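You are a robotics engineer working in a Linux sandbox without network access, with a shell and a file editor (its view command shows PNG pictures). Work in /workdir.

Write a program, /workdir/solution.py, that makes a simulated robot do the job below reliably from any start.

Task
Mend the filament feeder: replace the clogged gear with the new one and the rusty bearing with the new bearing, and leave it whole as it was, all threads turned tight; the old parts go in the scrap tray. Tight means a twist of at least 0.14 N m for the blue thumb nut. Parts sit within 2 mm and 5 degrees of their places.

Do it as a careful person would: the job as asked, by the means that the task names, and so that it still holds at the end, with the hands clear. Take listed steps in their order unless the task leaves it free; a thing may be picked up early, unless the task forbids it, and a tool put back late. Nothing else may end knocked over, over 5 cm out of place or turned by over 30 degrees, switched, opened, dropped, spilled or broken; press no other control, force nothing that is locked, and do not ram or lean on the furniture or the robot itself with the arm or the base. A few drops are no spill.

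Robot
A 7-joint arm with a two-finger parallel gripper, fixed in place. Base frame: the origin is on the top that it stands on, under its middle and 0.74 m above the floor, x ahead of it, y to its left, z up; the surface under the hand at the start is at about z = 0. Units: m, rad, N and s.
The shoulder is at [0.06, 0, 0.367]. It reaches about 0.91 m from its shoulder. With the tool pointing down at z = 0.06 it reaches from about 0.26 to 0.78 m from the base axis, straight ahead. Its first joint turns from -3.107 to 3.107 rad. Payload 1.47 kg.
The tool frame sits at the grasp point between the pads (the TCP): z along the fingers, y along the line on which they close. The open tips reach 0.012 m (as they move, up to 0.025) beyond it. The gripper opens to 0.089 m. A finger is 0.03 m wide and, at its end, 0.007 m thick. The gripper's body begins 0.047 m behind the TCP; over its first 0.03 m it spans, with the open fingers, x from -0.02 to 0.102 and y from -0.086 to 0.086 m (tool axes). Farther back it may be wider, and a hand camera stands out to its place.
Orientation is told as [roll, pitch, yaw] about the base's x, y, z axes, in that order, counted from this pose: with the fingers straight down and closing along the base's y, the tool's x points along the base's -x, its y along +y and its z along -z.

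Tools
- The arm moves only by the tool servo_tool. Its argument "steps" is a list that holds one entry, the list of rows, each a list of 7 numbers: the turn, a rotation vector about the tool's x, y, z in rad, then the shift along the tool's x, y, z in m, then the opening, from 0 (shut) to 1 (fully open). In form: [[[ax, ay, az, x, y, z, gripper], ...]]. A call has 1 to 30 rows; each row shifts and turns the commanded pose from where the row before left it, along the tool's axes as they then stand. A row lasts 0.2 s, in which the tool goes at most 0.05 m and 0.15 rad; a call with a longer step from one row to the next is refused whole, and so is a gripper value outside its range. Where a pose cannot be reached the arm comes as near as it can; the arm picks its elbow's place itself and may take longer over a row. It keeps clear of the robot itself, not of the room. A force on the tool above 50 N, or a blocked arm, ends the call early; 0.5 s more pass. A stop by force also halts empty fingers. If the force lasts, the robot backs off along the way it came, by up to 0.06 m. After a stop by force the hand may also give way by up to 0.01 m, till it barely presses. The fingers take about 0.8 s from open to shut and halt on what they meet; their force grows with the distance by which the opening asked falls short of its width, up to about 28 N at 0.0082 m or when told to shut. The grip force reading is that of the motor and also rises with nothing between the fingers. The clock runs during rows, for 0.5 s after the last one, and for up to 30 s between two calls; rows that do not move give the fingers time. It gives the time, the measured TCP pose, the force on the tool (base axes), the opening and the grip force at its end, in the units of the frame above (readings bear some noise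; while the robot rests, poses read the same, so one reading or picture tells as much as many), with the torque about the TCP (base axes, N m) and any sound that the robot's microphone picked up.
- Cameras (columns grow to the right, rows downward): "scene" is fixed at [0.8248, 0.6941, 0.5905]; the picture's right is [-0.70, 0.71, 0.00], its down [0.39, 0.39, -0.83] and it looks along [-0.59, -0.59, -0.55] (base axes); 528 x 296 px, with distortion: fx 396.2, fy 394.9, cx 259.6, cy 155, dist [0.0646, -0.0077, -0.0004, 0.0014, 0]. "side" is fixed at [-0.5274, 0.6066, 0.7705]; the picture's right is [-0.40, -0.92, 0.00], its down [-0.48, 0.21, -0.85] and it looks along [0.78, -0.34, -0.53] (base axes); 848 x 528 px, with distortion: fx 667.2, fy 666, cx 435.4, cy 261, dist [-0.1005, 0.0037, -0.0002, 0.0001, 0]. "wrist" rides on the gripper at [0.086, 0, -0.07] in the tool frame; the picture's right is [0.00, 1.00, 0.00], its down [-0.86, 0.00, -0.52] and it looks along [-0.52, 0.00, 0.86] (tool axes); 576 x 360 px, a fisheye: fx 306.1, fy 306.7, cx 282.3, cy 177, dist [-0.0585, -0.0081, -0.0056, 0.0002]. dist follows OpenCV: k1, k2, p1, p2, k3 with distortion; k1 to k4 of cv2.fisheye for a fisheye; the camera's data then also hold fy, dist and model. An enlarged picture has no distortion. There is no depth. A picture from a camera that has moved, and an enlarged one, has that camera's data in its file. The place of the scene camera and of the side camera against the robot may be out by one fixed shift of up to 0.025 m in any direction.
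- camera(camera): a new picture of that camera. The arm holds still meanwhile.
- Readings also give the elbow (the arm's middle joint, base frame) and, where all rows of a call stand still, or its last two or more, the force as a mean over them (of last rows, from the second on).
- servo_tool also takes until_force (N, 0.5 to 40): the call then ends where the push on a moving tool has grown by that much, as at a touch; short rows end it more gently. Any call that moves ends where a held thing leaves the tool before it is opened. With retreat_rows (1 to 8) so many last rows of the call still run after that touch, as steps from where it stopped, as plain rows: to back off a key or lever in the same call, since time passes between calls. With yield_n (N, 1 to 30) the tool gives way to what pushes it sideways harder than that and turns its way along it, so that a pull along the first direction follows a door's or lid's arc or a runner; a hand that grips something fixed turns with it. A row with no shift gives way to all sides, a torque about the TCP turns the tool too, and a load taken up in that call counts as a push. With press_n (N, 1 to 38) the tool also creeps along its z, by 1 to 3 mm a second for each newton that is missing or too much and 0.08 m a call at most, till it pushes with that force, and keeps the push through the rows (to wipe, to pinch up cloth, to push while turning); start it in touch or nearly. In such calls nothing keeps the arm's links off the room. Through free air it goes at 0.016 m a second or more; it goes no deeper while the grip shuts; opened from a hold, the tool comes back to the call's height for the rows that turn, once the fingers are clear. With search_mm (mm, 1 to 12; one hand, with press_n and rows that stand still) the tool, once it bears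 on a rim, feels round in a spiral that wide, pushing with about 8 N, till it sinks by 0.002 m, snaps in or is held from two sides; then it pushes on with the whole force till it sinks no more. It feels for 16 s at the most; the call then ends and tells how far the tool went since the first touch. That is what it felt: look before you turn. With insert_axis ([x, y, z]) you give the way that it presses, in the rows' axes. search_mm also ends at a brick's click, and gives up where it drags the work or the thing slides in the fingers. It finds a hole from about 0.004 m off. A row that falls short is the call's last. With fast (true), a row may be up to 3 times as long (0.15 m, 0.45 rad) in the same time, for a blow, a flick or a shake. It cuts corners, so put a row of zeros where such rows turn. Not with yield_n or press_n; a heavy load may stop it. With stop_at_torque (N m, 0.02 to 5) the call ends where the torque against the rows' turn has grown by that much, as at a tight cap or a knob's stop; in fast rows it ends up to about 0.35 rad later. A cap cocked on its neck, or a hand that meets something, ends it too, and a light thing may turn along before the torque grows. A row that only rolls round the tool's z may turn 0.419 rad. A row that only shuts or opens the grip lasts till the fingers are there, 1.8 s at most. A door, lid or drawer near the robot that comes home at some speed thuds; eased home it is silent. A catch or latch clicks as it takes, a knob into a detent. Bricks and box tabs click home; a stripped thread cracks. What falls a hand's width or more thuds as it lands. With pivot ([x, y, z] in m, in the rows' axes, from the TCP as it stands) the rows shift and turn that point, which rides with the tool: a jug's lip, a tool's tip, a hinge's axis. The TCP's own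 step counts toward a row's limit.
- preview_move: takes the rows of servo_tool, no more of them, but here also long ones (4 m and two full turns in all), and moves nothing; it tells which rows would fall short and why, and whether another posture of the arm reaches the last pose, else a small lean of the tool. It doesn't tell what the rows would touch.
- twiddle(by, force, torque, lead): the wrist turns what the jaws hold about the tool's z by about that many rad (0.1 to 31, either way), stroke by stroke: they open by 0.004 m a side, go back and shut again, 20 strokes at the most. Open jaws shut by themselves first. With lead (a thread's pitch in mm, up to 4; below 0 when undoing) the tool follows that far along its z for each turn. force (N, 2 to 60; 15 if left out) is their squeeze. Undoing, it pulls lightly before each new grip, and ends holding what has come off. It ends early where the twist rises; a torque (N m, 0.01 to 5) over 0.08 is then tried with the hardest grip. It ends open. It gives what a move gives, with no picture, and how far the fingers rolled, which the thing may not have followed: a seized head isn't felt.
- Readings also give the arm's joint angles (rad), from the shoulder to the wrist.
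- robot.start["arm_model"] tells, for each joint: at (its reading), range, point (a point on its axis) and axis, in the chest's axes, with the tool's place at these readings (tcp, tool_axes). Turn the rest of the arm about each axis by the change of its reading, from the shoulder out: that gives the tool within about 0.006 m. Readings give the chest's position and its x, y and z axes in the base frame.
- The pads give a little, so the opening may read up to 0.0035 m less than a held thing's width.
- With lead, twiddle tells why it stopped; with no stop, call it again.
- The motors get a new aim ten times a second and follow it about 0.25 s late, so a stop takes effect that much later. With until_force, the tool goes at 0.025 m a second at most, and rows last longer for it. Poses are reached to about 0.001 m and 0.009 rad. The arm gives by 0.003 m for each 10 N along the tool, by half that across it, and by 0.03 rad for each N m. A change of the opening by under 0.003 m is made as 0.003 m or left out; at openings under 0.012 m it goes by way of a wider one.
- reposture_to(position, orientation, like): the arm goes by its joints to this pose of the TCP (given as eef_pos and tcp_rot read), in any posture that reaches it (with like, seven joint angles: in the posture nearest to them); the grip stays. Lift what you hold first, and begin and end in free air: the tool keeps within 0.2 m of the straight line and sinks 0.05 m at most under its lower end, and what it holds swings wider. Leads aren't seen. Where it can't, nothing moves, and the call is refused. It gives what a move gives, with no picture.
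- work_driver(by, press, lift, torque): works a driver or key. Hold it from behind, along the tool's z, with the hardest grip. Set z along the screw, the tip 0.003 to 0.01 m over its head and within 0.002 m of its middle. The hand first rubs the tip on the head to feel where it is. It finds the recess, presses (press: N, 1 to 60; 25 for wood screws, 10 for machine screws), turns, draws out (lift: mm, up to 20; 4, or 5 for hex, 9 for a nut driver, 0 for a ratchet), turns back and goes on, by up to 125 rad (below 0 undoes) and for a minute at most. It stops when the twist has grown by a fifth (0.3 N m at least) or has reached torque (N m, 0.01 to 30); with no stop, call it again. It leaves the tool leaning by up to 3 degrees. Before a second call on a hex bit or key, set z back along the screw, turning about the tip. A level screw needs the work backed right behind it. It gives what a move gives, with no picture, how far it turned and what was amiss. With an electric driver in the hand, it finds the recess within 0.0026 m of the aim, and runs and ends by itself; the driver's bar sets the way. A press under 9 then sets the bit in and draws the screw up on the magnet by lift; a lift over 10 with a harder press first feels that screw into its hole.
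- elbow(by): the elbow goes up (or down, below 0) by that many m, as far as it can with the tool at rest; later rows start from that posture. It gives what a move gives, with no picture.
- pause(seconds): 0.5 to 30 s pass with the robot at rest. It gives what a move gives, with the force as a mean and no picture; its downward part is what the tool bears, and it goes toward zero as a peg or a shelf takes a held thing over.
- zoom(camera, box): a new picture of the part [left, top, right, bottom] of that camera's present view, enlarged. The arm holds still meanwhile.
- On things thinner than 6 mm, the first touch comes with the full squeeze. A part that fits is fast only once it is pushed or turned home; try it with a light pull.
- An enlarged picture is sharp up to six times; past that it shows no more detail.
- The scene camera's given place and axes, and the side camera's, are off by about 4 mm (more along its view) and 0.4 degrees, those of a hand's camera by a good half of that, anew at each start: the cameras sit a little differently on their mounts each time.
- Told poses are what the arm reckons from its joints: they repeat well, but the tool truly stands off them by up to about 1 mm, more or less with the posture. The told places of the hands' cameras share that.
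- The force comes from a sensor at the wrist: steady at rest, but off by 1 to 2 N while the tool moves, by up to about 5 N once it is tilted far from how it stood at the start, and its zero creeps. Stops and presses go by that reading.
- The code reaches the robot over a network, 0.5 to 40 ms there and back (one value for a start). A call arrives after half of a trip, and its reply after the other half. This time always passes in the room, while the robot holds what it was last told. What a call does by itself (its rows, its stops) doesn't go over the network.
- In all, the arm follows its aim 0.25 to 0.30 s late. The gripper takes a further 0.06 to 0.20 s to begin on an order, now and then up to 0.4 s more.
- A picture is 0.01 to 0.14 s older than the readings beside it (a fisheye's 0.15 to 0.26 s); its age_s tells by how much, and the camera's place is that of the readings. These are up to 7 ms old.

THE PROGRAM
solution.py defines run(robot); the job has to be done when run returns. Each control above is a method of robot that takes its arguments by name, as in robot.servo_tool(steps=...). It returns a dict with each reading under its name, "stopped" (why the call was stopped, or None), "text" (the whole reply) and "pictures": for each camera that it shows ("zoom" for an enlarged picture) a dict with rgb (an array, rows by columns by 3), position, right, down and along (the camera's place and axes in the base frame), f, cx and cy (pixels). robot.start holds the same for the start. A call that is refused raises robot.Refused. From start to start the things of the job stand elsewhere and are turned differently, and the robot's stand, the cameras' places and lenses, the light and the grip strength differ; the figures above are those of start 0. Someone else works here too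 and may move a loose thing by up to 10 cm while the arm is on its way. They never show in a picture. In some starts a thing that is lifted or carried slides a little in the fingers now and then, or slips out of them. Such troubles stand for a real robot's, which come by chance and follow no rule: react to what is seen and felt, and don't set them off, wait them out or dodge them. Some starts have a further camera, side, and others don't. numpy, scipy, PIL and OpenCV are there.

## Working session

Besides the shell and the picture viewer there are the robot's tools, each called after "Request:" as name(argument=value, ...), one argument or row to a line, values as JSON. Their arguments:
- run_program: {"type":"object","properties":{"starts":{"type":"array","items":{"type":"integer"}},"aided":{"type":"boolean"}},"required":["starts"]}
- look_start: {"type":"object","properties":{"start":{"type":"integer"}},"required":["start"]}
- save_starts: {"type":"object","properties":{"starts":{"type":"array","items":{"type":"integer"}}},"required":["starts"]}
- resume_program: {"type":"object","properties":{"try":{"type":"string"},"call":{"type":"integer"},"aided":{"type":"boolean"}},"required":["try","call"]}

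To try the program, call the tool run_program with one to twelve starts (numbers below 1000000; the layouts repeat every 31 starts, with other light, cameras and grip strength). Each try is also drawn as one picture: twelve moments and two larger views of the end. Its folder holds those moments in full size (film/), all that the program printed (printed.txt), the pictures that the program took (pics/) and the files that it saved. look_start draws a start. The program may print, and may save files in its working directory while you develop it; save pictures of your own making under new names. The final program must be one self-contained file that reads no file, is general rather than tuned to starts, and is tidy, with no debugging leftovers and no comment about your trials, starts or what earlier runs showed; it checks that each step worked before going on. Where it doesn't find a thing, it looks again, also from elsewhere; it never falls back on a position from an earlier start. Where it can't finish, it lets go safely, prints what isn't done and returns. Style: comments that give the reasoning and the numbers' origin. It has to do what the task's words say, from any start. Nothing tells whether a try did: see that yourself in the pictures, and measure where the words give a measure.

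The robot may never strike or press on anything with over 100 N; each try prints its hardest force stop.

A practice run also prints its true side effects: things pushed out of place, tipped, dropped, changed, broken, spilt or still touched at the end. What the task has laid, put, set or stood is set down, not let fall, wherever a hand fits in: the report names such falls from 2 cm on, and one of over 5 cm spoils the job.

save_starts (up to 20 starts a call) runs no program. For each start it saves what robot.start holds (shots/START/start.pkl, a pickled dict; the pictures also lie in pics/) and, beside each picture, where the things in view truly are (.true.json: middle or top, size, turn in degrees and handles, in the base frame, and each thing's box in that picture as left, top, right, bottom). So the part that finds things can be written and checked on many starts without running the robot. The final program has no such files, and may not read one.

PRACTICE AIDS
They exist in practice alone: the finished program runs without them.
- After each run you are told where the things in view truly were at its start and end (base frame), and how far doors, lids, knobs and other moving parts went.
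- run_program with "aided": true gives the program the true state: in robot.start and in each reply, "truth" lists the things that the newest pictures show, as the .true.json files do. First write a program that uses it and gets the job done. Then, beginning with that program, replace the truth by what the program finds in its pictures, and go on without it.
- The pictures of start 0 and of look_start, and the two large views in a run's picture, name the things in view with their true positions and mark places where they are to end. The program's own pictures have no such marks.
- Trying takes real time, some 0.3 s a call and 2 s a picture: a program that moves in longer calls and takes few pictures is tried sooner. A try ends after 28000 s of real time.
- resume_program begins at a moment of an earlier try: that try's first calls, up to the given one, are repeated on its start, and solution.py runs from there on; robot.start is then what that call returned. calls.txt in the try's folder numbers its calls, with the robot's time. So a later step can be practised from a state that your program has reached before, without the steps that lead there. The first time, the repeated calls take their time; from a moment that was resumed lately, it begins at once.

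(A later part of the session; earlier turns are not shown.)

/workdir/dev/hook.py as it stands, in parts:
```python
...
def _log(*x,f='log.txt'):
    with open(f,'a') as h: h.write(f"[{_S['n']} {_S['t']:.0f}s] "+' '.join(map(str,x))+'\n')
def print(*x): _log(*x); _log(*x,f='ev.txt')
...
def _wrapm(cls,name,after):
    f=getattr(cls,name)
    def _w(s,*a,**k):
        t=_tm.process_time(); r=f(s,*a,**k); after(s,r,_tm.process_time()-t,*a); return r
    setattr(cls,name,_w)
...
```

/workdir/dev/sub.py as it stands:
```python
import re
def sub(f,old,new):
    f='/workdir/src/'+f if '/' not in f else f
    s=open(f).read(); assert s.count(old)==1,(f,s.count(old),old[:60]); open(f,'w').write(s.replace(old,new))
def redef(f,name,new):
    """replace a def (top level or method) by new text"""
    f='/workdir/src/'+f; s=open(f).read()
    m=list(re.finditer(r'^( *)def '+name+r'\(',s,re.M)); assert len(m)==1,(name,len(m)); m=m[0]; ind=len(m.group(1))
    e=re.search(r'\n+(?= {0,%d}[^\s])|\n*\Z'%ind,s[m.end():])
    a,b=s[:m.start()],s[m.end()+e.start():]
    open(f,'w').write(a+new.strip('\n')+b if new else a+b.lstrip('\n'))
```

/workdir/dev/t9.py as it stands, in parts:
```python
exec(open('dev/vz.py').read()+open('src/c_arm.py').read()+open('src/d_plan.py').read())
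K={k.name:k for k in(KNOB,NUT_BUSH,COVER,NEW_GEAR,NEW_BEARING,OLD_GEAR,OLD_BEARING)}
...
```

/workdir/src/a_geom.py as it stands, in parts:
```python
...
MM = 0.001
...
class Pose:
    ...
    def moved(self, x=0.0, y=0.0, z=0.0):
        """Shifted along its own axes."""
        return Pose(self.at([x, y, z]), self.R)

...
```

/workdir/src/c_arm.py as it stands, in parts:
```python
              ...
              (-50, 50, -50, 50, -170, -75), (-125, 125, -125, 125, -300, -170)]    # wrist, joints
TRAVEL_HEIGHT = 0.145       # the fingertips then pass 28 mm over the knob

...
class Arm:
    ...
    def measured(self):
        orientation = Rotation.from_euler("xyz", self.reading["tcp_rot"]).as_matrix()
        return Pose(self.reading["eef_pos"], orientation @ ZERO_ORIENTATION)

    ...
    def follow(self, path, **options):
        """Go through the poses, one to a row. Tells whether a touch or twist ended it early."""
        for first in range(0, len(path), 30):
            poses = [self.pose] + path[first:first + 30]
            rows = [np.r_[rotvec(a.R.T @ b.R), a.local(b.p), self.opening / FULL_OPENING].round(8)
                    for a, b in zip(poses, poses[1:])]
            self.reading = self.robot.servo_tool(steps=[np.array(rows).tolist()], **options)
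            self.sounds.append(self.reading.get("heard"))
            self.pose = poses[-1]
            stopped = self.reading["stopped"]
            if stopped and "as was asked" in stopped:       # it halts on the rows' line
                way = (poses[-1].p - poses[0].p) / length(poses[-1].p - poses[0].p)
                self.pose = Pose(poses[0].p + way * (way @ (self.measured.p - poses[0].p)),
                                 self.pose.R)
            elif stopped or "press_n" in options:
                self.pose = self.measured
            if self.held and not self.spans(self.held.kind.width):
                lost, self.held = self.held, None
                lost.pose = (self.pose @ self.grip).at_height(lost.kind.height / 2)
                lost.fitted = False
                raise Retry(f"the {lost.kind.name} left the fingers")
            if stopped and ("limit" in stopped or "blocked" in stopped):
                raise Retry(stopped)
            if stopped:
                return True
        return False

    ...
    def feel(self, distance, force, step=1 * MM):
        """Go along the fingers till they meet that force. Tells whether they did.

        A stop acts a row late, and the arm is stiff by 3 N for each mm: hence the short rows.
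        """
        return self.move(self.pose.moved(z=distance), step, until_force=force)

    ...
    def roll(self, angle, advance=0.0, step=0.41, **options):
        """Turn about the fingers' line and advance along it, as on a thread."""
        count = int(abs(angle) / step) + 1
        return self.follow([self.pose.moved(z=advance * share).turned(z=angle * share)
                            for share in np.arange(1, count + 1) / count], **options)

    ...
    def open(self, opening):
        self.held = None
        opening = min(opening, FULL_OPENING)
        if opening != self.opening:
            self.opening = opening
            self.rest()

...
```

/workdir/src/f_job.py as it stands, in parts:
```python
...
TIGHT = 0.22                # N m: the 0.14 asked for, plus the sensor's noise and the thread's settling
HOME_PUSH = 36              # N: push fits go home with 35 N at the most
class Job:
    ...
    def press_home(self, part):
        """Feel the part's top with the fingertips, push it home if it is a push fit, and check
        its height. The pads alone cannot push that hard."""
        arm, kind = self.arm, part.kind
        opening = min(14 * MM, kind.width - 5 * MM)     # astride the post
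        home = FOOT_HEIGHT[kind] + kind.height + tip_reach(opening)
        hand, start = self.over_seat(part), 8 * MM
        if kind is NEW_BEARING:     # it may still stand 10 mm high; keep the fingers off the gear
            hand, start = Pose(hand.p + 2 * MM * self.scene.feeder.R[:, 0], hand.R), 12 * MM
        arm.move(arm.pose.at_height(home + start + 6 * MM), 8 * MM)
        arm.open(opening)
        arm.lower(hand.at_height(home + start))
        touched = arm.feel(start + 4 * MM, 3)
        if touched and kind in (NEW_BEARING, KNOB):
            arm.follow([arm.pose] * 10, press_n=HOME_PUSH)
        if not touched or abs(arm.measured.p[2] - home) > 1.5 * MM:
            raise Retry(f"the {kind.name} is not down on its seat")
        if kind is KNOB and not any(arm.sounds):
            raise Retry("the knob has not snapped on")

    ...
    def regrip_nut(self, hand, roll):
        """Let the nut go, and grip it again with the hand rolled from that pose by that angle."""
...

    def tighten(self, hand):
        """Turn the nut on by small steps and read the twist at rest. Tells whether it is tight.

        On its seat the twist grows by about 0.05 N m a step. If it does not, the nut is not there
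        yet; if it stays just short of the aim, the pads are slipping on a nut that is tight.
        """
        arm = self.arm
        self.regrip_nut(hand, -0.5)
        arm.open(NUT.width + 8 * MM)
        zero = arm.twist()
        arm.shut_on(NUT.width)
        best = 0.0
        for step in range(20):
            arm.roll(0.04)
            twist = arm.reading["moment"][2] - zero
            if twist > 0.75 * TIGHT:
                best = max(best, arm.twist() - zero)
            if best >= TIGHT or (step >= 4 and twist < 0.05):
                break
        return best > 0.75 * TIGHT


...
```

```bash
cd /workdir && cat src/d_plan.py src/e_eyes.py
```

```text
# ---------------------------------------------------------------------------------------------
# Where there is room, and how to grip
# ---------------------------------------------------------------------------------------------

class Scene:
    """What is known of the bench: the feeder, the things of the job, and where the table is bare."""
    CELL, CELLS = 5 * MM, 200

    def __init__(self, feeder, things):
        self.feeder, self.things = feeder, things
        self.corner = feeder.p[:2] - self.CELL * self.CELLS / 2
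        indices = np.indices((self.CELLS, self.CELLS)).reshape(2, -1).T
        self.cells = np.c_[self.corner + indices * self.CELL, np.zeros(len(indices))]
        self.bare = np.zeros(len(indices), bool)
        for thing in things:
            if thing.fitted:
                thing.pose = self.seat(thing)

    def seat(self, part):
        return self.feeder.moved(x=part.seat_x, z=FOOT_HEIGHT[part.kind] + part.kind.height / 2)

    def indices(self, points):
        steps = ((points[..., :2] - self.corner) / self.CELL).round()
        return np.clip(steps, 0, self.CELLS - 1).astype(np.int32)

    def cell(self, point):
        return self.indices(point) @ [self.CELLS, 1]

    def depth(self, region):
        """How far each cell lies inside a region."""
        return ndimage.distance_transform_edt(region.reshape(self.CELLS, -1)).ravel() * self.CELL

    def footprint(self, bodies):
        """The cells under bodies, each given by points on it."""
        covered = np.zeros((self.CELLS, self.CELLS), np.uint8)
        for body in bodies:
            cv2.fillConvexPoly(covered, cv2.convexHull(self.indices(body)[:, ::-1].copy()), 1)
        return covered.ravel() > 0

    def put(self, thing, pose):
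        """Note where a loose thing stands."""
        thing.pose, thing.fitted = pose, False
        self.bare &= ~self.footprint([pose.at(thing.kind.body)])

    def update(self, view):
        """Map the table from a view; what it cannot see stays as it was. Looks flatter than 35
        degrees hide too much behind each thing to count."""
        steep = np.flatnonzero(length((self.cells - view.pose.p)[:, :2]) < 1.4 * view.pose.p[2])
        table = ndimage.binary_erosion(view.mask(TABLE), border_value=1)
        self.bare[steep] &= ~view.sees(self.cells[steep], margin=6 * MM)
        self.bare[steep] |= view.sample(table, self.cells[steep])
        # Blue specks, as in the leaflet's print, are not table: ask for 25 square cm in one piece.
        pieces = ndimage.label(self.bare.reshape(self.CELLS, -1))[0].ravel()
        self.bare &= np.bincount(pieces)[pieces] * self.CELL ** 2 > 0.0025

    def standing(self):
        """The things whose place is known: fitted, or where no view has shown bare table since."""
        return [thing for thing in self.things if thing.fitted or (thing.pose and self.bare[
            self.cell((thing.pose.at(thing.kind.body) + thing.pose.p) / 2)].mean() < 0.5)]

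    def may_lie_at(self, point, kind, view):
        """Whether something that a view shows there is within reach and on the bench, the feeder
        or the tray. The leaflet pictures every part, and the hand must not go there for them."""
        distance = length((point - self.feeder.p)[:2])
        if distance > 0.47 or not 0.14 < bearing_of(point)[1] < 0.85 or not -0.03 < point[2] < 0.12:
            return False
        trays = [thing.pose for thing in self.things if thing.kind is TRAY and thing.pose]
        round_it = point + circle(kind.length / 2 + 15 * MM)
        return (distance < 0.08 + kind.length / 2
                or any(TRAY.solid.clearance(tray, point * [[1, 1, 0]]) < 10 * MM for tray in trays)
                or view.share(BENCH, round_it) > 0.5)

    def obstacles(self, near, but):
        """Points on what stands round a place: on known things, and on whatever else is not table.

        The height of the latter is not known. It is taken to rise from its edge like the leaflet.
        """
        bodies = [self.feeder.at(FEEDER.tops(3 * MM)), ROBOT_PLATE.tops(8 * MM)]
        bodies += [thing.pose.at(thing.kind.body) for thing in self.standing()
                   if thing is not but and (thing.kind is not but.kind or length(thing.pose.p - near) > 10 * MM)]
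        known = self.footprint(bodies + [but.pose.at(but.kind.body)])
        unknown = ~self.bare & (self.depth(~known) > 10 * MM)
        other = (self.cells + np.outer(15 * MM + 1.5 * self.depth(unknown), UP))[unknown]
        return [points[length((points - near)[:, :2]) < 0.3] for points in (np.vstack(bodies), other)]

    def choose(self, options, thing, near):
        """The best of (cost, tool pose, opening) for a hand round the thing, with the room that
        the hand has there and the arm's strain added to the cost."""
        known, other = self.obstacles(near, thing)
        best_cost, best = np.inf, None
        for cost, pose, opening in sorted(options, key=lambda option: option[0]):
            if cost >= best_cost:
                break
            cost += max(strain(pose), strain(pose.moved(z=-RUN_UP).at_height(TRAVEL_HEIGHT)))
            if cost >= best_cost:
                continue
            hand = Solid(HAND_BOXES + finger_boxes(thing.kind.width, opening))
            lowest = pose.at(fingertips(thing.kind.width, opening))[:, 2].min()
            room = hand.clearance(pose, known[known[:, 2] > lowest - 0.5 * MM])
            if room < 0.5 * MM:
                continue
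            cost += 0.1 * max(0, 6 - room / MM)
            cost += 0.03 * np.clip(8 - hand.clearance(pose, other) / MM, 0, 25)
            if cost < best_cost:
                best_cost, best = cost, (pose, opening)
        if best is None:
            raise Retry(f"the hand has no room for the {thing.kind.name}")
        return best


RUN_UP = 35 * MM            # the last stretch to a grip or a set-down runs along the fingers
TIP_GAP = 1.5 * MM          # between the fingertips and what a gripped thing stands on
PITCH_RANGE = (-0.6, 0.95)  # camera side down, then up: beyond it camera or wrist meet the table


def fingertips(width, opening):
    """The outer corners of the fingertips, as far out and down as they come while they shut."""
    return np.array(list(itertools.product([-1, 1], [-1, 1], [1]))) * [
        PAD_HALF_WIDTH, opening / 2 + PAD_THICKNESS, tip_reach(width)]


def pad_contact(kind, x, z, lean):
    """How much of a thing's height the pads cover, with its middle at x and z in the tool frame."""
    along = np.linspace(-0.5, 0.5, 30) * kind.height
    covered = ((abs(x + along * np.sin(lean)) < PAD_HALF_WIDTH)
               & (z - along * np.cos(lean) < tip_reach(kind.width)))
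    return covered.mean() * kind.height


def fit_to_mount(kind, x, z, lean):
    """Whether a part can go on its post as it is held: straight, in the pads' middle, and with
    its foot no higher than the fingertips."""
    return (abs(lean) < 0.09 and abs(x) < 3.5 * MM and pad_contact(kind, x, z, lean) > 4 * MM
            and z + kind.height / 2 > tip_reach(kind.width) - 1.5 * MM)


def way_down(kind, lean):
    """The hand's pitch that sets a leaning thing down, and a cost for what is left to do.

    A thing let go within 25 degrees of upright settles flat. One that is too far over is set on
    its rim, and the next grip stands it up.
    """
    lean = wrap(lean, np.pi if kind.either_way_up else 2 * np.pi)
    pitch = np.clip(lean, *PITCH_RANGE)
    if abs(lean - pitch) < 0.45:
        return pitch, 2 * abs(lean - pitch) + 0.3 * pitch ** 2
    lean -= np.sign(lean) * np.pi / 2
    pitch = np.clip(lean, *PITCH_RANGE)
    return pitch, 2.5 + 4 * abs(lean - pitch)


def grips(kind, pose):
    """All ways to take a thing across its width, as (cost, tool pose, opening).

    A grip straight along the bore costs nothing. Any other costs 1 or more, as the thing must
    then be put down and taken anew; it serves for things that are far, hemmed in or fallen over.
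    """
    if kind.round and pose.tilt > 0.01:     # start with a level line of closing
        pose = pose.turned(z=np.arctan2(pose.R[2, 1], pose.R[2, 0]))
    floor = max(0.0, pose.at(kind.body)[:, 2].min())
    spins = np.radians(range(0, 360, 10 if kind.round else 180))
    for spin, lean in itertools.product(spins, np.radians(range(-180, 180, 5))):
        axes = pose.R @ turn(z=spin) @ FINGERS_DOWN @ turn(y=lean)
        if (axes[2, 2] > -0.5 or abs(axes[2, 1]) > 0.5
                or not PITCH_RANGE[0] - 0.02 < np.arcsin(axes[2, 0]) < PITCH_RANGE[1] + 0.02):
            continue
        to_do = way_down(kind, lean)[1]
        # The larger gap keeps the fingertips over the feeder's stand, 5 mm high.
        for x, margin, gap in itertools.product((0, -7 * MM, 7 * MM), (7 * MM, 2.5 * MM),
                                                (TIP_GAP, 5.8 * MM)):
            opening = kind.width + 2 * margin
            drop = (fingertips(kind.width, opening) @ axes[2]).min()
            z = (pose.p[2] - x * axes[2, 0] + drop - floor - gap) / axes[2, 2]
            if lean == 0:
                z = max(z, tip_reach(kind.width) + TIP_GAP - kind.height / 2)
            contact = pad_contact(kind, x, z, lean)
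            if contact < 2.9 * MM:
                continue
            cost = 0.08 * max(0, 7 - contact / MM) + 0.3 * (margin < 5 * MM)
            if lean != 0 or not fit_to_mount(kind, x, z, lean):
                cost += 1 + to_do
            yield cost, Pose(pose.p - axes @ [x, 0, z], axes), opening


def set_downs(kind, grip, pitch, spots, floor):
    """All ways to bring the held thing down on one of the (cost, place) spots."""
    opening = kind.width + 10 * MM
    low_points = np.vstack([grip.at(kind.body), fingertips(kind.width, opening)])
    for heading in np.radians(range(0, 360, 15)):
        axes = turn(z=heading) @ FINGERS_DOWN @ turn(y=pitch)
        z = floor - (low_points @ axes[2]).min()
        for cost, spot in spots:
            yield cost, Pose(spot - axes @ grip.p, axes).at_height(z), opening


# ---------------------------------------------------------------------------------------------
# Looking
# ---------------------------------------------------------------------------------------------

class Eyes:
    """Carries the hand camera about to find and measure things."""

    def __init__(self, robot, arm):
        self.robot, self.arm = robot, arm
        self.scene = None
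        self.mount = np.zeros(6)
        self.lens = Camera(robot.start["pictures"]["wrist"])
        self.lens_on_tool = arm.measured.inverse() @ self.lens.told

    def screens(self, but=None):
        """The solids on the bench that may hide something."""
        if self.scene is None:
            return []
        return [(FEEDER, self.scene.feeder), (ROBOT_PLATE, BASE)] + [
            (thing.kind.solid, thing.pose) for thing in self.scene.standing()
            if thing not in (but, self.arm.held)]

    def view(self, box=None, subject=None):
        """The hand camera's whole picture, or a part of it enlarged."""
        if box is None:
            picture = self.robot.camera(camera="wrist")["pictures"]["wrist"]
        else:
            picture = self.robot.zoom(camera="wrist", box=box)["pictures"]["zoom"]
        arm, gap = self.arm, self.arm.reading["opening"]
        fingers = Solid(np.array(finger_boxes(gap, gap)) + [-2, 2] * 3)     # 2 mm to spare all round
        screens = self.screens(subject) + [(fingers, arm.measured)]
        if arm.held not in (None, subject):
            screens.append((arm.held.kind.solid, arm.measured @ arm.grip))
        view = View(picture, screens)
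        view.correct(self.mount)
        return view

    def zoom(self, point, radius, subject=None):
        self.lens.pose = self.arm.measured @ self.lens_on_tool
        return self.view(self.lens.box_round(point, radius), subject)

    def go(self, pose):
        """Go to a pose to look from, with empty fingers out of the view."""
        self.arm.rise()
        if not self.arm.held:
            self.arm.open(FULL_OPENING)
        self.arm.travel(pose)

    def feeder_from_afar(self):
        """The feeder's rough pose from the fixed cameras. The hand moves aside if it hides it."""
        start = to_polar(self.arm.pose)
        for aside in ([0, 0, 0], [0, 0.12, 0.05], [0.2, 0, 0.1], [-0.2, 0, 0.1]):
            if any(aside):
                self.arm.move(Pose(from_polar(*start[:3] + aside).p, self.arm.pose.R))
            for name in sorted(set(self.robot.start["pictures"]) - {"wrist"}):
                whole = View(self.robot.camera(camera=name)["pictures"][name])
                _, pose = find_feeder(whole)
                if pose is None:
                    continue
                box = whole.box_round(pose.at([0, 0, PLATE_TOP]), 0.12)
                score, pose = find_feeder(View(self.robot.zoom(camera=name, box=box)["pictures"]["zoom"]))
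                if score > FEEDER_SCORE:
                    return pose
        raise Retry("the feeder is not to be seen")

    def measure_feeder(self):
        """The feeder's exact pose; the same pictures tell how the hand camera sits."""
        rough = self.feeder_from_afar()
        azimuth, radius = bearing_of(rough.p)
        # Between these distances the elbow stays over the shoulder, clear of a wall behind it.
        self.arm.unfold(azimuth, np.clip(radius + 0.03, 0.42, 0.55), 0.38)
        score, rough = find_feeder(self.zoom(rough.at([0, 0, PLATE_TOP]), 0.12))
        if score < FEEDER_SCORE:
            raise Retry("the feeder is not under the hand")
        azimuth, radius = bearing_of(rough.p)
        views = []
        for z, roll, sideways in [(0.21, -1.1, 0), (0.145, -2.2, 0.025), (0.145, -1.1, -0.025),
                                  (0.145, 0, 0.035), (0.145, 0, -0.035), (0.145, 1.1, 0.025),
                                  (0.145, 2.2, -0.025)]:
            self.go(from_polar(azimuth, max(radius, z + 0.12), z, roll=roll).moved(y=sideways))
            views.append(self.zoom(rough.at([0, 0, POST_TOP]), 0.06))
        feeder, self.mount, misfit = calibrate(views, rough)
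        if misfit > 0.4 * MM:
            raise Retry("the pictures of the feeder do not agree")
        return feeder

    def viewpoints(self, point, subject):
        """Poses that put the camera on four sides of a point, those with a free view first."""
        azimuth, radius = bearing_of(point)
        pitch = 0.35 if radius > 0.66 else 0.0      # far out, the fingers cannot point straight down
        z = TRAVEL_HEIGHT + max(0.0, point[2] - 0.05)
        poses = [from_polar(azimuth, np.clip(radius, 0.27, 0.72), z, pitch, roll=roll)
                 for roll in (-0.6, 0.6, 1.9, -1.9)]
        round_it = point + circle(12 * MM)

        def hidden(pose):
            eye = pose.at(self.lens_on_tool.p)
            return max(solid.hides(place, eye, round_it).mean().round(1)
                       for solid, place in self.screens(subject))

        return sorted(poses, key=hidden)

    def overviews(self):
        """Goes to poses high over the bench, one after the other, and maps the table from each."""
        azimuth, _ = bearing_of(self.scene.feeder.p)
        for radius, pitch, roll in [(0.62, 0.25, 0), (0.40, 0, 0), (0.5, 0, -1.5), (0.5, 0, 1.5)]:
            self.go(from_polar(azimuth, radius, 0.35, pitch, roll=roll))
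            self.scene.update(self.view())
            yield

    def tiles(self):
        """The present view in six overlapping parts, each enlarged three times."""
        width, height = self.lens.size
        side = int(width / 3)
        return [self.view([left, top, left + side, top + side])
                for top in (0, int(0.38 * height))
                for left in (int(share * width) for share in (0.06, 0.333, 0.606))]

    def sightings(self, thing, views):
        """Places where the views show something like the thing, the likeliest first."""
        kind, found = thing.kind, []
        for view in views:
            for outline in view.outlines(kind, self.scene.feeder.at([0, 0, kind.height / 2]), 0.5):
                if outline.cut.mean() > 0.7:
                    continue
                pose, misfit = locate(kind, [outline])
                if misfit < 2 * kind.tolerance and self.scene.may_lie_at(pose.p, kind, view):
                    found.append((misfit, pose.p))
        known = [other.pose.p for other in self.scene.things
                 if other.kind is kind and other is not thing and other.fitted]
        for _, place in sorted(found, key=lambda sighting: sighting[0]):
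            if all(length((place - other)[:2]) > 25 * MM for other in known):
                known.append(place)
                yield place

    def places_to_try(self, thing):
        """Where the thing was; then what shows round there, all over the bench, and at last from
        close by round the feeder and the tray, which hide the most."""
        def round_about(point):
            for pose in self.viewpoints(point, thing):
                self.go(pose)
                yield from self.sightings(thing, [self.zoom(point, 0.14, thing)])

        if thing.pose is not None:
            yield thing.pose.p
            yield from round_about(thing.pose.p)
        for _ in self.overviews():
            yield from self.sightings(thing, self.tiles())
        yield from round_about(self.scene.feeder.at([0, 0, POST_TOP]))
        for other in self.scene.things:
            if other.kind is TRAY and other is not thing and other.pose is not None:
                yield from round_about(other.pose.p)

    def measure(self, thing, place):
        """The thing's pose from two views of a place, or None if it is not there."""
        kind, outlines = thing.kind, []
        for count, viewpoint in enumerate(self.viewpoints(place, thing)):
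            if count == 2 and not outlines:
                break
            self.go(viewpoint)
            self.scene.update(self.view())
            view = self.zoom(place, kind.length / 2 + 35 * MM, thing)
            for newest in view.outlines(kind, place, 35 * MM)[:1]:
                fits = [locate(kind, [earlier, newest]) for earlier in outlines]
                for pose, misfit in sorted(fits, key=lambda result: result[1]):
                    if misfit < kind.tolerance and self.scene.may_lie_at(pose.p, kind, view):
                        return pose if pose.R[2, 2] > 0 else pose.turned(x=np.pi)
                outlines.append(newest)
        return None

    def find(self, thing):
        for place in self.places_to_try(thing):
            pose = self.measure(thing, place)
            if pose is not None:
                self.scene.put(thing, pose)
                return
        raise GiveUp(f"the {thing.kind.name} is nowhere to be seen")

    def still_there(self, thing):
        """A last look before the fingers go down round a thing; a hidden one is taken on trust."""
        view = self.zoom(thing.pose.p, thing.kind.length / 2 + 15 * MM, thing)
        if view.sees(thing.pose.at(thing.kind.body)).mean() < 0.6:
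            return True
        return any(np.median(np.abs(outline.misfit(thing.kind, thing.pose))) < 1.5
                   for outline in view.outlines(thing.kind, thing.pose.p, 30 * MM))
```

```bash
cd /workdir && cat dev/hook.py dev/ev.sh dev/lg.sh dev/vz.py dev/x1.py dev/tq.py; ls runs | tail -20
```

```text
# ======================= dev hook =======================
import pickle as _pk, time as _tm, traceback as _tb
np.set_printoptions(suppress=True,linewidth=200)
_S={'n':0,'t':0,'T':{},'pic':0}
def _log(*x,f='log.txt'):
    with open(f,'a') as h: h.write(f"[{_S['n']} {_S['t']:.0f}s] "+' '.join(map(str,x))+'\n')
def print(*x): _log(*x); _log(*x,f='ev.txt')
_NAME={'hand knob':'red hand knob','thumb nut':'blue thumb nut','cover':'feeder cover'}
def _truth(kind,p):
    c=_S['T'].get(_NAME.get(kind.name,kind.name))
    return c and min(c,key=lambda t:length(np.array(t['centre'])-p))
class _Proxy:
    def __init__(s,r): s.r=r; s.start=r.start; s.Refused=r.Refused; s.upd(r.start)
    def upd(s,r):
        new={}
        for t in r.get('truth') or []:
            if 'centre' in t: new.setdefault(t['name'],[]).append(t)
        _S['T'].update(new)
    def __getattr__(s,name):
        def call(**kw):
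            r=getattr(s.r,name)(**kw); _S['n']+=1; _S['t']=r.get('time_s',_S['t']); s.upd(r)
            who='<'.join(f.name for f in _tb.extract_stack()[-2:-6:-1] if f.name not in('follow','attempt','run','_w','view'))
            if name in('camera','zoom'):
                p=dict(list(r['pictures'].values())[0]); j=_S.get('job')
                p['rgb']=cv2.imencode('.png',p['rgb'][...,::-1])[1]; p['truth']=r.get('truth'); p['who']=who
                if j: p.update(mount=j.eyes.mount,tcp=(j.arm.measured.p,j.arm.measured.R),opening=j.arm.reading['opening'],feeder=j.scene and (j.scene.feeder.p,j.scene.feeder.R),held=j.arm.held and j.arm.held.kind.name,grip=j.arm.grip and (j.arm.grip.p,j.arm.grip.R))
                _pk.dump(p,open(f"p{_S['n']:04d}.pkl",'wb')); _log(name,who)
            else:
                o={k:v for k,v in kw.items() if k not in('steps','like','position','orientation','seconds')}
                _log(who,len(kw.get('steps',[[]])[0]),o or '',*(f"{k}={r[v]}".replace(', ',',') for k,v in(('p','eef_pos'),('r','tcp_rot'),('F','wrist_force'),('o','opening'))),f"Mz={r['moment'][2]}",'e=%d,%d'%tuple(1000*(turn(z=-bearing_of(np.array(r['eef_pos']))[0])@(r['elbow']-SHOULDER))[:2]),r.get('heard') or '',(r['stopped'] or '')[10:70])
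            return r
        return call
def _wrapm(cls,name,after):
    f=getattr(cls,name)
    def _w(s,*a,**k):
        t=_tm.process_time(); r=f(s,*a,**k); after(s,r,_tm.process_time()-t,*a); return r
    setattr(cls,name,_w)
def _wrapf(name,after):
    f=globals()[name]
    def _w(*a,**k):
        r=f(*a,**k); after(r,*a); return r
    globals()[name]=_w
def _err(kind,P):
    t=_truth(kind,P.p)
    return f"tilt {np.degrees(P.tilt):.0f}"+(f"/{t['tilt']} err {((P.p-t['centre'])*1000).round(1)}" if t else '')
_wrapm(Eyes,'measure',lambda s,r,dt,th,pl: print('measure',th.kind.name,pl.round(3),'NONE' if r is None else _err(th.kind,r)))
_wrapm(Scene,'choose',lambda s,r,dt,o,th,n: print('choose',th.kind.name,to_polar(r[0])[1:].round(3),round(r[1],3),f'{dt:.1f}s'))
_wrapm(Arm,'twist',lambda s,r,dt: _log('twist',round(r,3)))
_wrapm(Job,'tighten',lambda s,r,dt,h: print('tighten',r))
_wrapm(Job,'press_home',lambda s,r,dt,p: print('home',p.kind.name,s.arm.measured.p[2]))
_wrapf('calibrate',lambda r,*a: print('calib',(r[1]*1000).round(1),round(r[2]*1000,2),_err(COVER,r[0].moved(z=.072)),round(np.degrees(r[0].yaw),2)))
_wrapf('find_feeder',lambda r,*a: _log('feeder score',round(r[0],2)))
_wrapf('locate',lambda r,k,o: _log('locate',k.name,len(o),r[0].p.round(4),f'misfit {r[1]*1000:.2f} cut',[round(x.cut.mean(),1).item() for x in o],_err(k,r[0])))
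_wrapm(Job,'__init__',lambda s,*a: _S.update(job=s))
_run=run
def run(robot):
    try: globals().get('_main',_run)(_Proxy(robot))
    except Exception: print('CRASH',_tb.format_exc()[-900:])
#!/bin/bash
# ev.sh RUN [pattern] : short event listing
for d in /workdir/runs/$1_*; do echo "== ${d##*/}"; grep -E "${2:-Again|Stopped|mended|CRASH|Error|NONE}" $d/ev.txt | cut -c1-${W:-130} | head -${N:-14}; done
#!/bin/bash
# lg.sh RUN_startN from to : compact log lines
awk -v a=$2 -v b=$3 '{n=substr($1,2)+0} n>=a&&n<=b' /workdir/runs/$1/log.txt | grep -v "^\[[0-9]* [0-9]*s\] \(camera\|zoom\|locate\)" | sed -e 's/the force on the tool//; s/until_force/uf/; s/stop_at_torque/sat/; s/changed by as much.*/touch/; s/ [0-9]*s\]/]/; s/0\.\([0-9]\)/.\1/g; s/<\(take\|mount\)\b//g' | cut -c1-${W:-190}
import sys,time,glob,pickle;sys.path.insert(0,'dev')
exec(open('src/a_geom.py').read()+open('src/b_vision.py').read())
np.set_printoptions(suppress=True,linewidth=200)
def L(f): return pickle.load(open(f,'rb'))
def crop(p,v,X,rad,colour,kind=None,pose=None,S=200):
    u=v.project(X)[0];h=int(rad*v.focal[0]/v.pose.local(np.array(X))[2]);k=S/(2*h)
    M=np.array([[k,0,S/2-k*u[0]],[0,k,S/2-k*u[1]]])
    im=cv2.warpAffine(p['rgb'][...,::-1].copy(),M,(S,S),flags=cv2.INTER_CUBIC);im=(255*(im/255)**.75).astype(np.uint8)
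    m=cv2.warpAffine(v.mask(colour).astype(np.uint8),M,(S,S),flags=0)
    cv2.drawContours(im,cv2.findContours(m,cv2.RETR_LIST,1)[0],-1,(0,255,0),1)
    if pose is not None:
        q=v.project(kind.coloured_points(pose,v.pose.p))@M[:,:2].T+M[:,2]
        for x in q[::2]: cv2.circle(im,tuple(x.round().astype(int)),0,(255,255,255),2)
    return im
def mont(ims,C):
    while len(ims)%C: ims.append(ims[0]*0)
    cv2.imwrite('v/a.png',np.vstack([np.hstack(ims[i:i+C]) for i in range(0,len(ims),C)]))

def H(f):
    p=L(f); p['rgb']=cv2.imdecode(p['rgb'],1)[...,::-1].copy(); return p
def V(p):
    v=View(p)
    if 'mount' in p: v.correct(p['mount'])
    return v
def ov(p,colour=None,S=380):
    im=p['rgb'][...,::-1].copy(); im=(255*(im/255)**.8).astype(np.uint8)
    if colour is not None:
        cv2.drawContours(im,cv2.findContours(V(p).mask(colour).astype(np.uint8),cv2.RETR_LIST,1)[0],-1,(0,255,0),1)
    return cv2.resize(im,(S,S*im.shape[0]//im.shape[1]),interpolation=cv2.INTER_AREA)
def _main(robot):
    arm=Arm(robot); arm.opening=0;robot.camera(camera='wrist')
    def yaw(): t=_truth(NUT,arm.pose.p); return t['yaw'],t['centre'][2]
    def rep(t): r=arm.reading; print(t,'hand',round(np.degrees(r['tcp_rot'][2])),'nut',yaw(),'Mz',r['moment'][2],'ff',r['finger_force'],'z',r['eef_pos'][2])
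    def tw(**k):
        arm.reading=robot.twiddle(**k);arm.pose=arm.measured;arm.opening=arm.reading['opening'];rep(k)
        print({a:b for a,b in arm.reading.items() if a not in robot.start and a!='truth'},arm.reading['stopped'],arm.reading['opening'],np.round(arm.reading['joint angles'],1))
    rep('start');arm.open(.03);arm.roll(-2);arm.move(arm.pose.at_height(.1041))
    tw(by=12,lead=1)
    tw(by=6,lead=1,torque=.14)
    tw(by=6,lead=1,torque=.2)
    tw(by=6,lead=1,torque=.3)
    arm.shut_on(.022);o=''
    for i in range(14):
        arm.roll(-.04);o+=f" {arm.reading['moment'][2]}@{yaw()[0]:.0f}"
    print('undo',o);arm.roll(-.5);o=''
    for i in range(30):
        arm.roll(.04);o+=f" {arm.reading['moment'][2]}@{yaw()[0]:.0f}"
    print('redo',o)
import re,sys
for d in sys.argv[2:]:
    rows=[];cur=[]
    for l in open(d+'/log.txt'):
        m=re.search(r'Mz=(\S+)',l)
        if 'roll<screw_down' in l: cur=[f"[{l.split()[0][1:]}] {float(m[1])*100:.0f}{'T' if 'torque grew' in l else ''} |"]
        if 'roll<tighten' in l: cur.append(f'{float(m[1])*100:.0f}')
        if '] tighten' in l: rows.append(' '.join(cur)+' '+l.split()[-1][0])
    print(d);print('\n'.join(rows[:int(sys.argv[1])]))
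019_start26
020_start3
021_start0
021_start11
022_start0
022_start11
022_start13
023_start0
023_start11
023_start13
024_start0
024_start11
024_start13
025_start13
026_start13
027_start13
028_start0
028_start11
028_start13
029_start13
```

```bash
cd /workdir && cat > /tmp/e.py <<'EOF'
exec(open('dev/sub.py').read())
redef('c_arm.py','twist','')
s=open('src/c_arm.py').read().rstrip('\n')+'\n\n\n'; open('src/c_arm.py','w').write(s)
sub('dev/hook.py',"_wrapm(Arm,'twist',lambda s,r,dt: _log('twist',round(r,3)))\n","")
sub('c_arm.py','''            elif stopped or "press_n" in options:
                self.pose = self.measured
''','''            elif stopped:
                self.pose = self.measured
            elif "press_n" in options:
                self.pose = self.measured.moved(z=options["press_n"] * GIVE)
''')
sub('c_arm.py','''TRAVEL_HEIGHT = 0.145 ''','''GIVE = 0.3 * MM             # of the arm along the fingers, for each N
TRAVEL_HEIGHT = 0.145 ''')
sub('f_job.py','''            arm.follow([arm.pose] * 10, press_n=HOME_PUSH)
''','''            way = arm.measured.p[2] - home + HOME_PUSH * GIVE + 2 * MM
            arm.feel(way, HOME_PUSH, way / 29)      # in one call, as the force counts from its start
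''')
redef('f_job.py','tighten','''
    def tighten(self, hand):
        """Turn the nut on by small steps and read the twist after each. Tells whether it is tight.

        On its seat the twist grows by 0.04 N m a step, till the pads slip at about twice what is
        asked for. Slipping pads make the readings scatter, so their median counts.
        """
        arm = self.arm
        self.regrip_nut(hand, -0.4)
        twists = []
        for _ in range(16):
            arm.roll(0.04)
            twists.append(arm.reading["moment"][2] - arm.idle_twist)
            if len(twists) >= 5 and not 0.05 < np.median(twists[-3:]) < 2 * TIGHT:
                break
        return max(np.median(twists[-3:]), np.median(twists[-8:])) > TIGHT + 0.02
''')
EOF
grep -n "search\|stopped" runs/028_start11/log.txt | head -5 | cut -c1-330; dev/lg.sh 028_start11 100 152 | cut -c1-170
```

```text
427:[383 551s] slide_on<mount 3 {'press_n': 6, 'search_mm': 5} p=[0.35,0.1028,0.0755] r=[0.005,0.004,-2.365] F=[-0.2,-0.4,0.3] o=0.0139 Mz=0.0 e=99,8   row 3: it sank and bears again, or is held from two sides; 
479:[430 622s] Again: stopped in row 8: the force on the tool passed its limit at 50 N (the readings are from after the stop); the commanded pose is now the measured one.
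506:[456 679s] Again: stopped in row 10: the force on the tool passed its limit at 58 N (the readings are from after the stop); the commanded pose is now the measured one.
529:[479 727s] slide_on<mount 3 {'press_n': 6, 'search_mm': 5} p=[0.364,0.1159,0.0862] r=[-0.007,0.003,-2.349] F=[0.5,0.3,0.6] o=0.022 Mz=-0.03 e=95,-8   row 3: it sank and bears again, or is held from two sides; 
542:[491 748s] Again: stopped in row 3: the force on the tool passed its limit at 102 N (the readings are from after the stop); the commanded pose is now the measured one.
[100] move<regrip_nut<unscrew 1  p=[.3184,.0697,.1035] r=[.003,.002,-2.876] F=[.1,-.1,-.2] o=.0296 Mz=-.01 e=31,-5  
[101] roll<regrip_nut<unscrew 5  p=[.3184,.0701,.1033] r=[.003,.004,1.4] F=[.0,.0,-.3] o=.0296 Mz=-.01 e=32,0  
[102] rest<shut_on<regrip_nut 1  p=[.3181,.0701,.1033] r=[.005,.004,1.41] F=[.1,.6,-.3] o=.022 Mz=-.02 e=32,0  
[103] roll<unscrew<take_off 10  p=[.3178,.0709,.104] r=[.002,.005,-.871] F=[-.8,4.0,-.3] o=.022 Mz=-.03 e=30,-9  
[104] rest<open<regrip_nut 1  p=[.3177,.0709,.104] r=[.002,.005,-.867] F=[.0,-.1,-.2] o=.0299 Mz=-.01 e=30,-9  
[105] move<regrip_nut<unscrew 1  p=[.3178,.0709,.104] r=[.002,.005,-.867] F=[.1,.0,-.2] o=.0299 Mz=-.01 e=30,-9  
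[106] roll<regrip_nut<unscrew 10  p=[.3187,.0698,.1047] r=[-.003,.0,1.403] F=[.1,-.2,-.2] o=.0299 Mz=.0 e=29,3  
[107] rest<shut_on<regrip_nut 1  p=[.318,.0701,.1044] r=[-.002,.002,1.405] F=[-2.0,.4,.2] o=.022 Mz=-.02 e=29,3  
[108] roll<unscrew<take_off 10  p=[.3176,.0712,.1048] r=[.0,.002,-.871] F=[-1.1,4.7,-.5] o=.022 Mz=-.03 e=28,-8  
[109] rest<open<regrip_nut 1  p=[.3177,.0712,.1048] r=[.002,.002,-.868] F=[.2,.1,-.2] o=.0296 Mz=-.01 e=28,-8  
[110] move<regrip_nut<unscrew 1  p=[.3176,.0712,.1048] r=[.002,.002,-.868] F=[.3,.1,-.3] o=.0296 Mz=.0 e=28,-8  
[111] roll<regrip_nut<unscrew 10  p=[.3186,.0698,.1052] r=[.0,.0,1.401] F=[.2,.0,-.3] o=.0296 Mz=-.01 e=29,4  
[112] rest<shut_on<regrip_nut 1  p=[.3179,.0699,.1052] r=[.002,.0,1.407] F=[-1.1,.5,-.5] o=.022 Mz=-.01 e=29,4  
[113] roll<unscrew<take_off 10  p=[.3176,.0711,.1058] r=[.005,.002,-.869] F=[.1,5.4,.0] o=.022 Mz=.01 e=27,-6  
[114] rest<open<regrip_nut 1  p=[.3177,.0711,.1058] r=[.005,.001,-.866] F=[.1,.0,-.1] o=.0296 Mz=-.01 e=27,-6  
[115] move<regrip_nut<unscrew 1  p=[.3176,.0711,.1057] r=[.005,.003,-.866] F=[.1,.1,-.1] o=.0296 Mz=-.01 e=27,-6  
[116] roll<regrip_nut<unscrew 10  p=[.3186,.0699,.1063] r=[.0,-.004,1.398] F=[.1,.0,-.4] o=.0296 Mz=.0 e=27,6  
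[117] rest<shut_on<regrip_nut 1  p=[.3181,.0699,.1062] r=[.002,-.002,1.407] F=[-1.8,.5,.0] o=.022 Mz=-.02 e=26,6  
[118] roll<unscrew<take_off 10  p=[.3175,.0709,.1069] r=[.005,.0,-.873] F=[-.5,5.7,-1.4] o=.0215 Mz=-.02 e=25,-5  
[119] rest<open<regrip_nut 1  p=[.3174,.0709,.1068] r=[.005,.0,-.869] F=[.2,.1,-.4] o=.0296 Mz=-.01 e=25,-5  
[120] move<regrip_nut<unscrew 1  p=[.3174,.0709,.1068] r=[.005,.0,-.869] F=[.2,.1,-.4] o=.0296 Mz=-.01 e=25,-5  
[121] roll<regrip_nut<unscrew 10  p=[.318,.0699,.1073] r=[.0,-.003,1.401] F=[.2,.0,-.1] o=.0296 Mz=-.01 e=25,8  
[122] rest<shut_on<regrip_nut 1  p=[.3178,.0698,.1073] r=[.0,-.003,1.401] F=[-.4,.0,-.1] o=.022 Mz=.0 e=24,7  
[123] roll<unscrew<take_off 10  p=[.3176,.0713,.1077] r=[-.002,.002,-.871] F=[-.6,4.4,.0] o=.022 Mz=-.03 e=24,-5  
[124] rest<open<regrip_nut 1  p=[.3176,.0713,.1077] r=[-.004,.0,-.867] F=[.1,.0,-.1] o=.0304 Mz=-.01 e=25,-6  
[125] move<regrip_nut<unscrew 1  p=[.3176,.0713,.1077] r=[-.004,.0,-.867] F=[.1,.0,-.1] o=.0304 Mz=.0 e=25,-6  
[126] roll<regrip_nut<unscrew 10  p=[.3183,.0698,.1083] r=[-.003,.0,1.403] F=[.0,.0,-.1] o=.0304 Mz=-.01 e=23,10  
[127] rest<shut_on<regrip_nut 1  p=[.318,.0698,.1083] r=[-.002,.0,1.403] F=[-.9,.2,-.1] o=.022 Mz=.01 e=23,10  
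[128] roll<unscrew<take_off 10  p=[.3175,.0712,.1089] r=[.0,.005,-.876] F=[-1.5,4.9,-.5] o=.022 Mz=-.02 e=23,-6  
[129] rest<open<regrip_nut 1  p=[.3175,.0712,.1088] r=[.001,.005,-.874] F=[.0,-.2,.0] o=.0299 Mz=.0 e=23,-6  
[130] move<regrip_nut<unscrew 1  p=[.3175,.0712,.1089] r=[.001,.005,-.874] F=[.0,-.2,-.1] o=.0299 Mz=-.01 e=23,-6  
[131] roll<regrip_nut<unscrew 10  p=[.3184,.0699,.1095] r=[.002,.0,1.401] F=[.1,.0,-.1] o=.0299 Mz=-.01 e=22,10  
[132] rest<shut_on<regrip_nut 1  p=[.318,.07,.1094] r=[.003,.0,1.401] F=[-1.4,.6,-.2] o=.0215 Mz=-.02 e=22,10  
[133] roll<unscrew<take_off 10  p=[.3177,.0711,.1099] r=[.002,.003,-.868] F=[-1.0,4.9,-.7] o=.0215 Mz=-.03 e=21,-5  
[134] rest<open<regrip_nut 1  p=[.3177,.0711,.1099] r=[.002,.004,-.866] F=[.2,-.1,-.2] o=.0299 Mz=-.02 e=21,-5  
[135] move<regrip_nut<unscrew 1  p=[.3177,.0712,.1099] r=[.002,.004,-.866] F=[.2,.0,-.1] o=.0299 Mz=-.01 e=21,-5  
[136] roll<regrip_nut<unscrew 10  p=[.3188,.0699,.1105] r=[-.002,-.002,1.403] F=[-.1,.0,-.1] o=.0299 Mz=.0 e=20,12  
[137] rest<shut_on<regrip_nut 1  p=[.318,.0697,.1102] r=[.0,-.002,1.403] F=[-2.3,.5,.0] o=.022 Mz=-.01 e=20,12  
[138] roll<unscrew<take_off 10  p=[.3176,.0711,.1109] r=[.002,.006,-.871] F=[-.7,5.5,-.9] o=.022 Mz=-.02 e=19,-6  
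[139] rest<open<regrip_nut 1  p=[.3176,.0711,.1108] r=[.003,.005,-.869] F=[.1,-.1,.0] o=.0299 Mz=.0 e=19,-6  
[140] move<regrip_nut<unscrew 1  p=[.3176,.071,.1108] r=[.003,.005,-.869] F=[.1,-.1,-.1] o=.0299 Mz=.0 e=19,-6  
[141] roll<regrip_nut<unscrew 10  p=[.3184,.0695,.1113] r=[-.002,-.002,1.405] F=[.0,.0,-.2] o=.0299 Mz=-.01 e=19,13  
[142] rest<shut_on<regrip_nut 1  p=[.318,.0695,.1111] r=[.002,-.002,1.405] F=[-1.6,.4,.0] o=.022 Mz=-.01 e=19,13  
[143] roll<unscrew<take_off 10  p=[.3174,.0712,.1117] r=[-.001,.003,-.869] F=[-.9,5.3,-1.7] o=.022 Mz=-.02 e=18,-6  
[144] rest<open<regrip_nut 1  p=[.3174,.0712,.1117] r=[-.003,.003,-.867] F=[.1,-.2,.0] o=.0299 Mz=-.01 e=18,-6  
[145] move<regrip_nut<unscrew 1  p=[.3175,.0712,.1117] r=[-.003,.003,-.867] F=[.0,-.3,.0] o=.0299 Mz=.0 e=18,-6  
[146] roll<regrip_nut<unscrew 10  p=[.3182,.0698,.1121] r=[-.002,.0,1.4] F=[-.1,.1,-.1] o=.0299 Mz=.0 e=17,15  
[147] rest<shut_on<regrip_nut 1  p=[.3181,.0698,.1121] r=[.0,.0,1.408] F=[-.5,.0,.2] o=.0215 Mz=.0 e=17,15  
[148] roll<unscrew<take_off 10  p=[.3179,.0707,.1133] r=[-.001,.007,-.869] F=[-1.7,4.7,.0] o=.0215 Mz=-.01 e=16,-6  
[149] move<feel<unscrew 5 {'uf': 4} p=[.3183,.0698,.1174] r=[-.002,.005,-.876] F=[.1,.0,-.3] o=.0215 Mz=-.01 e=9,-7  
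[150] move<take_off 3  p=[.3184,.0698,.1252] r=[-.002,.003,-.878] F=[.1,-.2,-.3] o=.0215 Mz=-.01 e=-1,-9  
[151] move<rise 3  p=[.3181,.0697,.1487] r=[-.002,.003,-.876] F=[.0,.0,-.4] o=.0215 Mz=.0 e=-36,-13  
[152] rest<rise 1  p=[.3184,.0697,.1491] r=[-.002,.003,-.878] F=[.1,.0,-.4] o=.0215 Mz=.0 e=-36,-13  
```

```bash
cd /workdir && sed -n 101,104p runs/028_start11/calls.txt | cut -c1-400; ls runs/028_start11 | grep -v "^p0" | head
```

```text
101 110.5 s servo_tool
102 112.0 s servo_tool
103 114.5 s servo_tool
104 116.1 s servo_tool
calls.txt
ev.txt
film
film.png
log.txt
p1225.pkl
p1226.pkl
p1228.pkl
p1229.pkl
p1235.pkl
```

```bash
cd /workdir && grep -n "def twist\|GIVE" src/*.py dev/hook.py; ls /tmp/e.py; python - <<'EOF'
import re
# is the drift a rounding of the rows to 0.1 mm?  screw_down: rows of .064 mm (full speed) and .032 mm (half speed)
for l in open('runs/028_start13/log.txt'):
    if 'roll<screw_down' in l: print(re.sub(r' r=.*','',l.strip())[:120])
EOF
```

```text
src/c_arm.py:243:    def twist(self):
/tmp/e.py
[462 699s] roll<screw_down<mount 5  p=[0.4743,0.2762,0.1087]
[467 709s] roll<screw_down<mount 10 {'stop_at_torque': 0.12} p=[0.4747,0.2752,0.109]
[472 718s] roll<screw_down<mount 10 {'stop_at_torque': 0.12} p=[0.4747,0.2753,0.1074]
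[477 726s] roll<screw_down<mount 10 {'stop_at_torque': 0.12} p=[0.4746,0.2756,0.107]
[482 734s] roll<screw_down<mount 10 {'stop_at_torque': 0.12} p=[0.4746,0.2753,0.1055]
[487 743s] roll<screw_down<mount 10 {'stop_at_torque': 0.12} p=[0.4744,0.2755,0.1051]
[492 752s] roll<screw_down<mount 10 {'stop_at_torque': 0.12} p=[0.4746,0.275,0.104]
[497 760s] roll<screw_down<mount 10 {'stop_at_torque': 0.12} p=[0.4747,0.2757,0.1029]
[502 770s] roll<screw_down<mount 21 {'stop_at_torque': 0.12} p=[0.4745,0.2749,0.1011]
[507 780s] roll<screw_down<mount 21 {'stop_at_torque': 0.12} p=[0.4751,0.2747,0.1023]
[628 913s] roll<screw_down<mount 5  p=[0.3842,0.2763,0.1085]
[633 922s] roll<screw_down<mount 10 {'stop_at_torque': 0.12} p=[0.3843,0.2757,0.1097]
[638 930s] roll<screw_down<mount 10 {'stop_at_torque': 0.12} p=[0.3843,0.2758,0.1085]
[643 939s] roll<screw_down<mount 10 {'stop_at_torque': 0.12} p=[0.3843,0.2755,0.1073]
[648 947s] roll<screw_down<mount 10 {'stop_at_torque': 0.12} p=[0.3843,0.2755,0.1066]
[653 955s] roll<screw_down<mount 10 {'stop_at_torque': 0.12} p=[0.3846,0.2753,0.1053]
[658 964s] roll<screw_down<mount 10 {'stop_at_torque': 0.12} p=[0.3844,0.2757,0.1045]
[663 973s] roll<screw_down<mount 10 {'stop_at_torque': 0.12} p=[0.3847,0.2749,0.1034]
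[668 984s] roll<screw_down<mount 21 {'stop_at_torque': 0.12} p=[0.3845,0.2754,0.1024]
[673 994s] roll<screw_down<mount 21 {'stop_at_torque': 0.12} p=[0.3846,0.2749,0.1022]
[761 1079s] roll<screw_down<mount 21 {'stop_at_torque': 0.12} p=[0.3839,0.2753,0.1037]
[837 1155s] roll<screw_down<mount 21 {'stop_at_torque': 0.12} p=[0.384,0.2756,0.1041]
```

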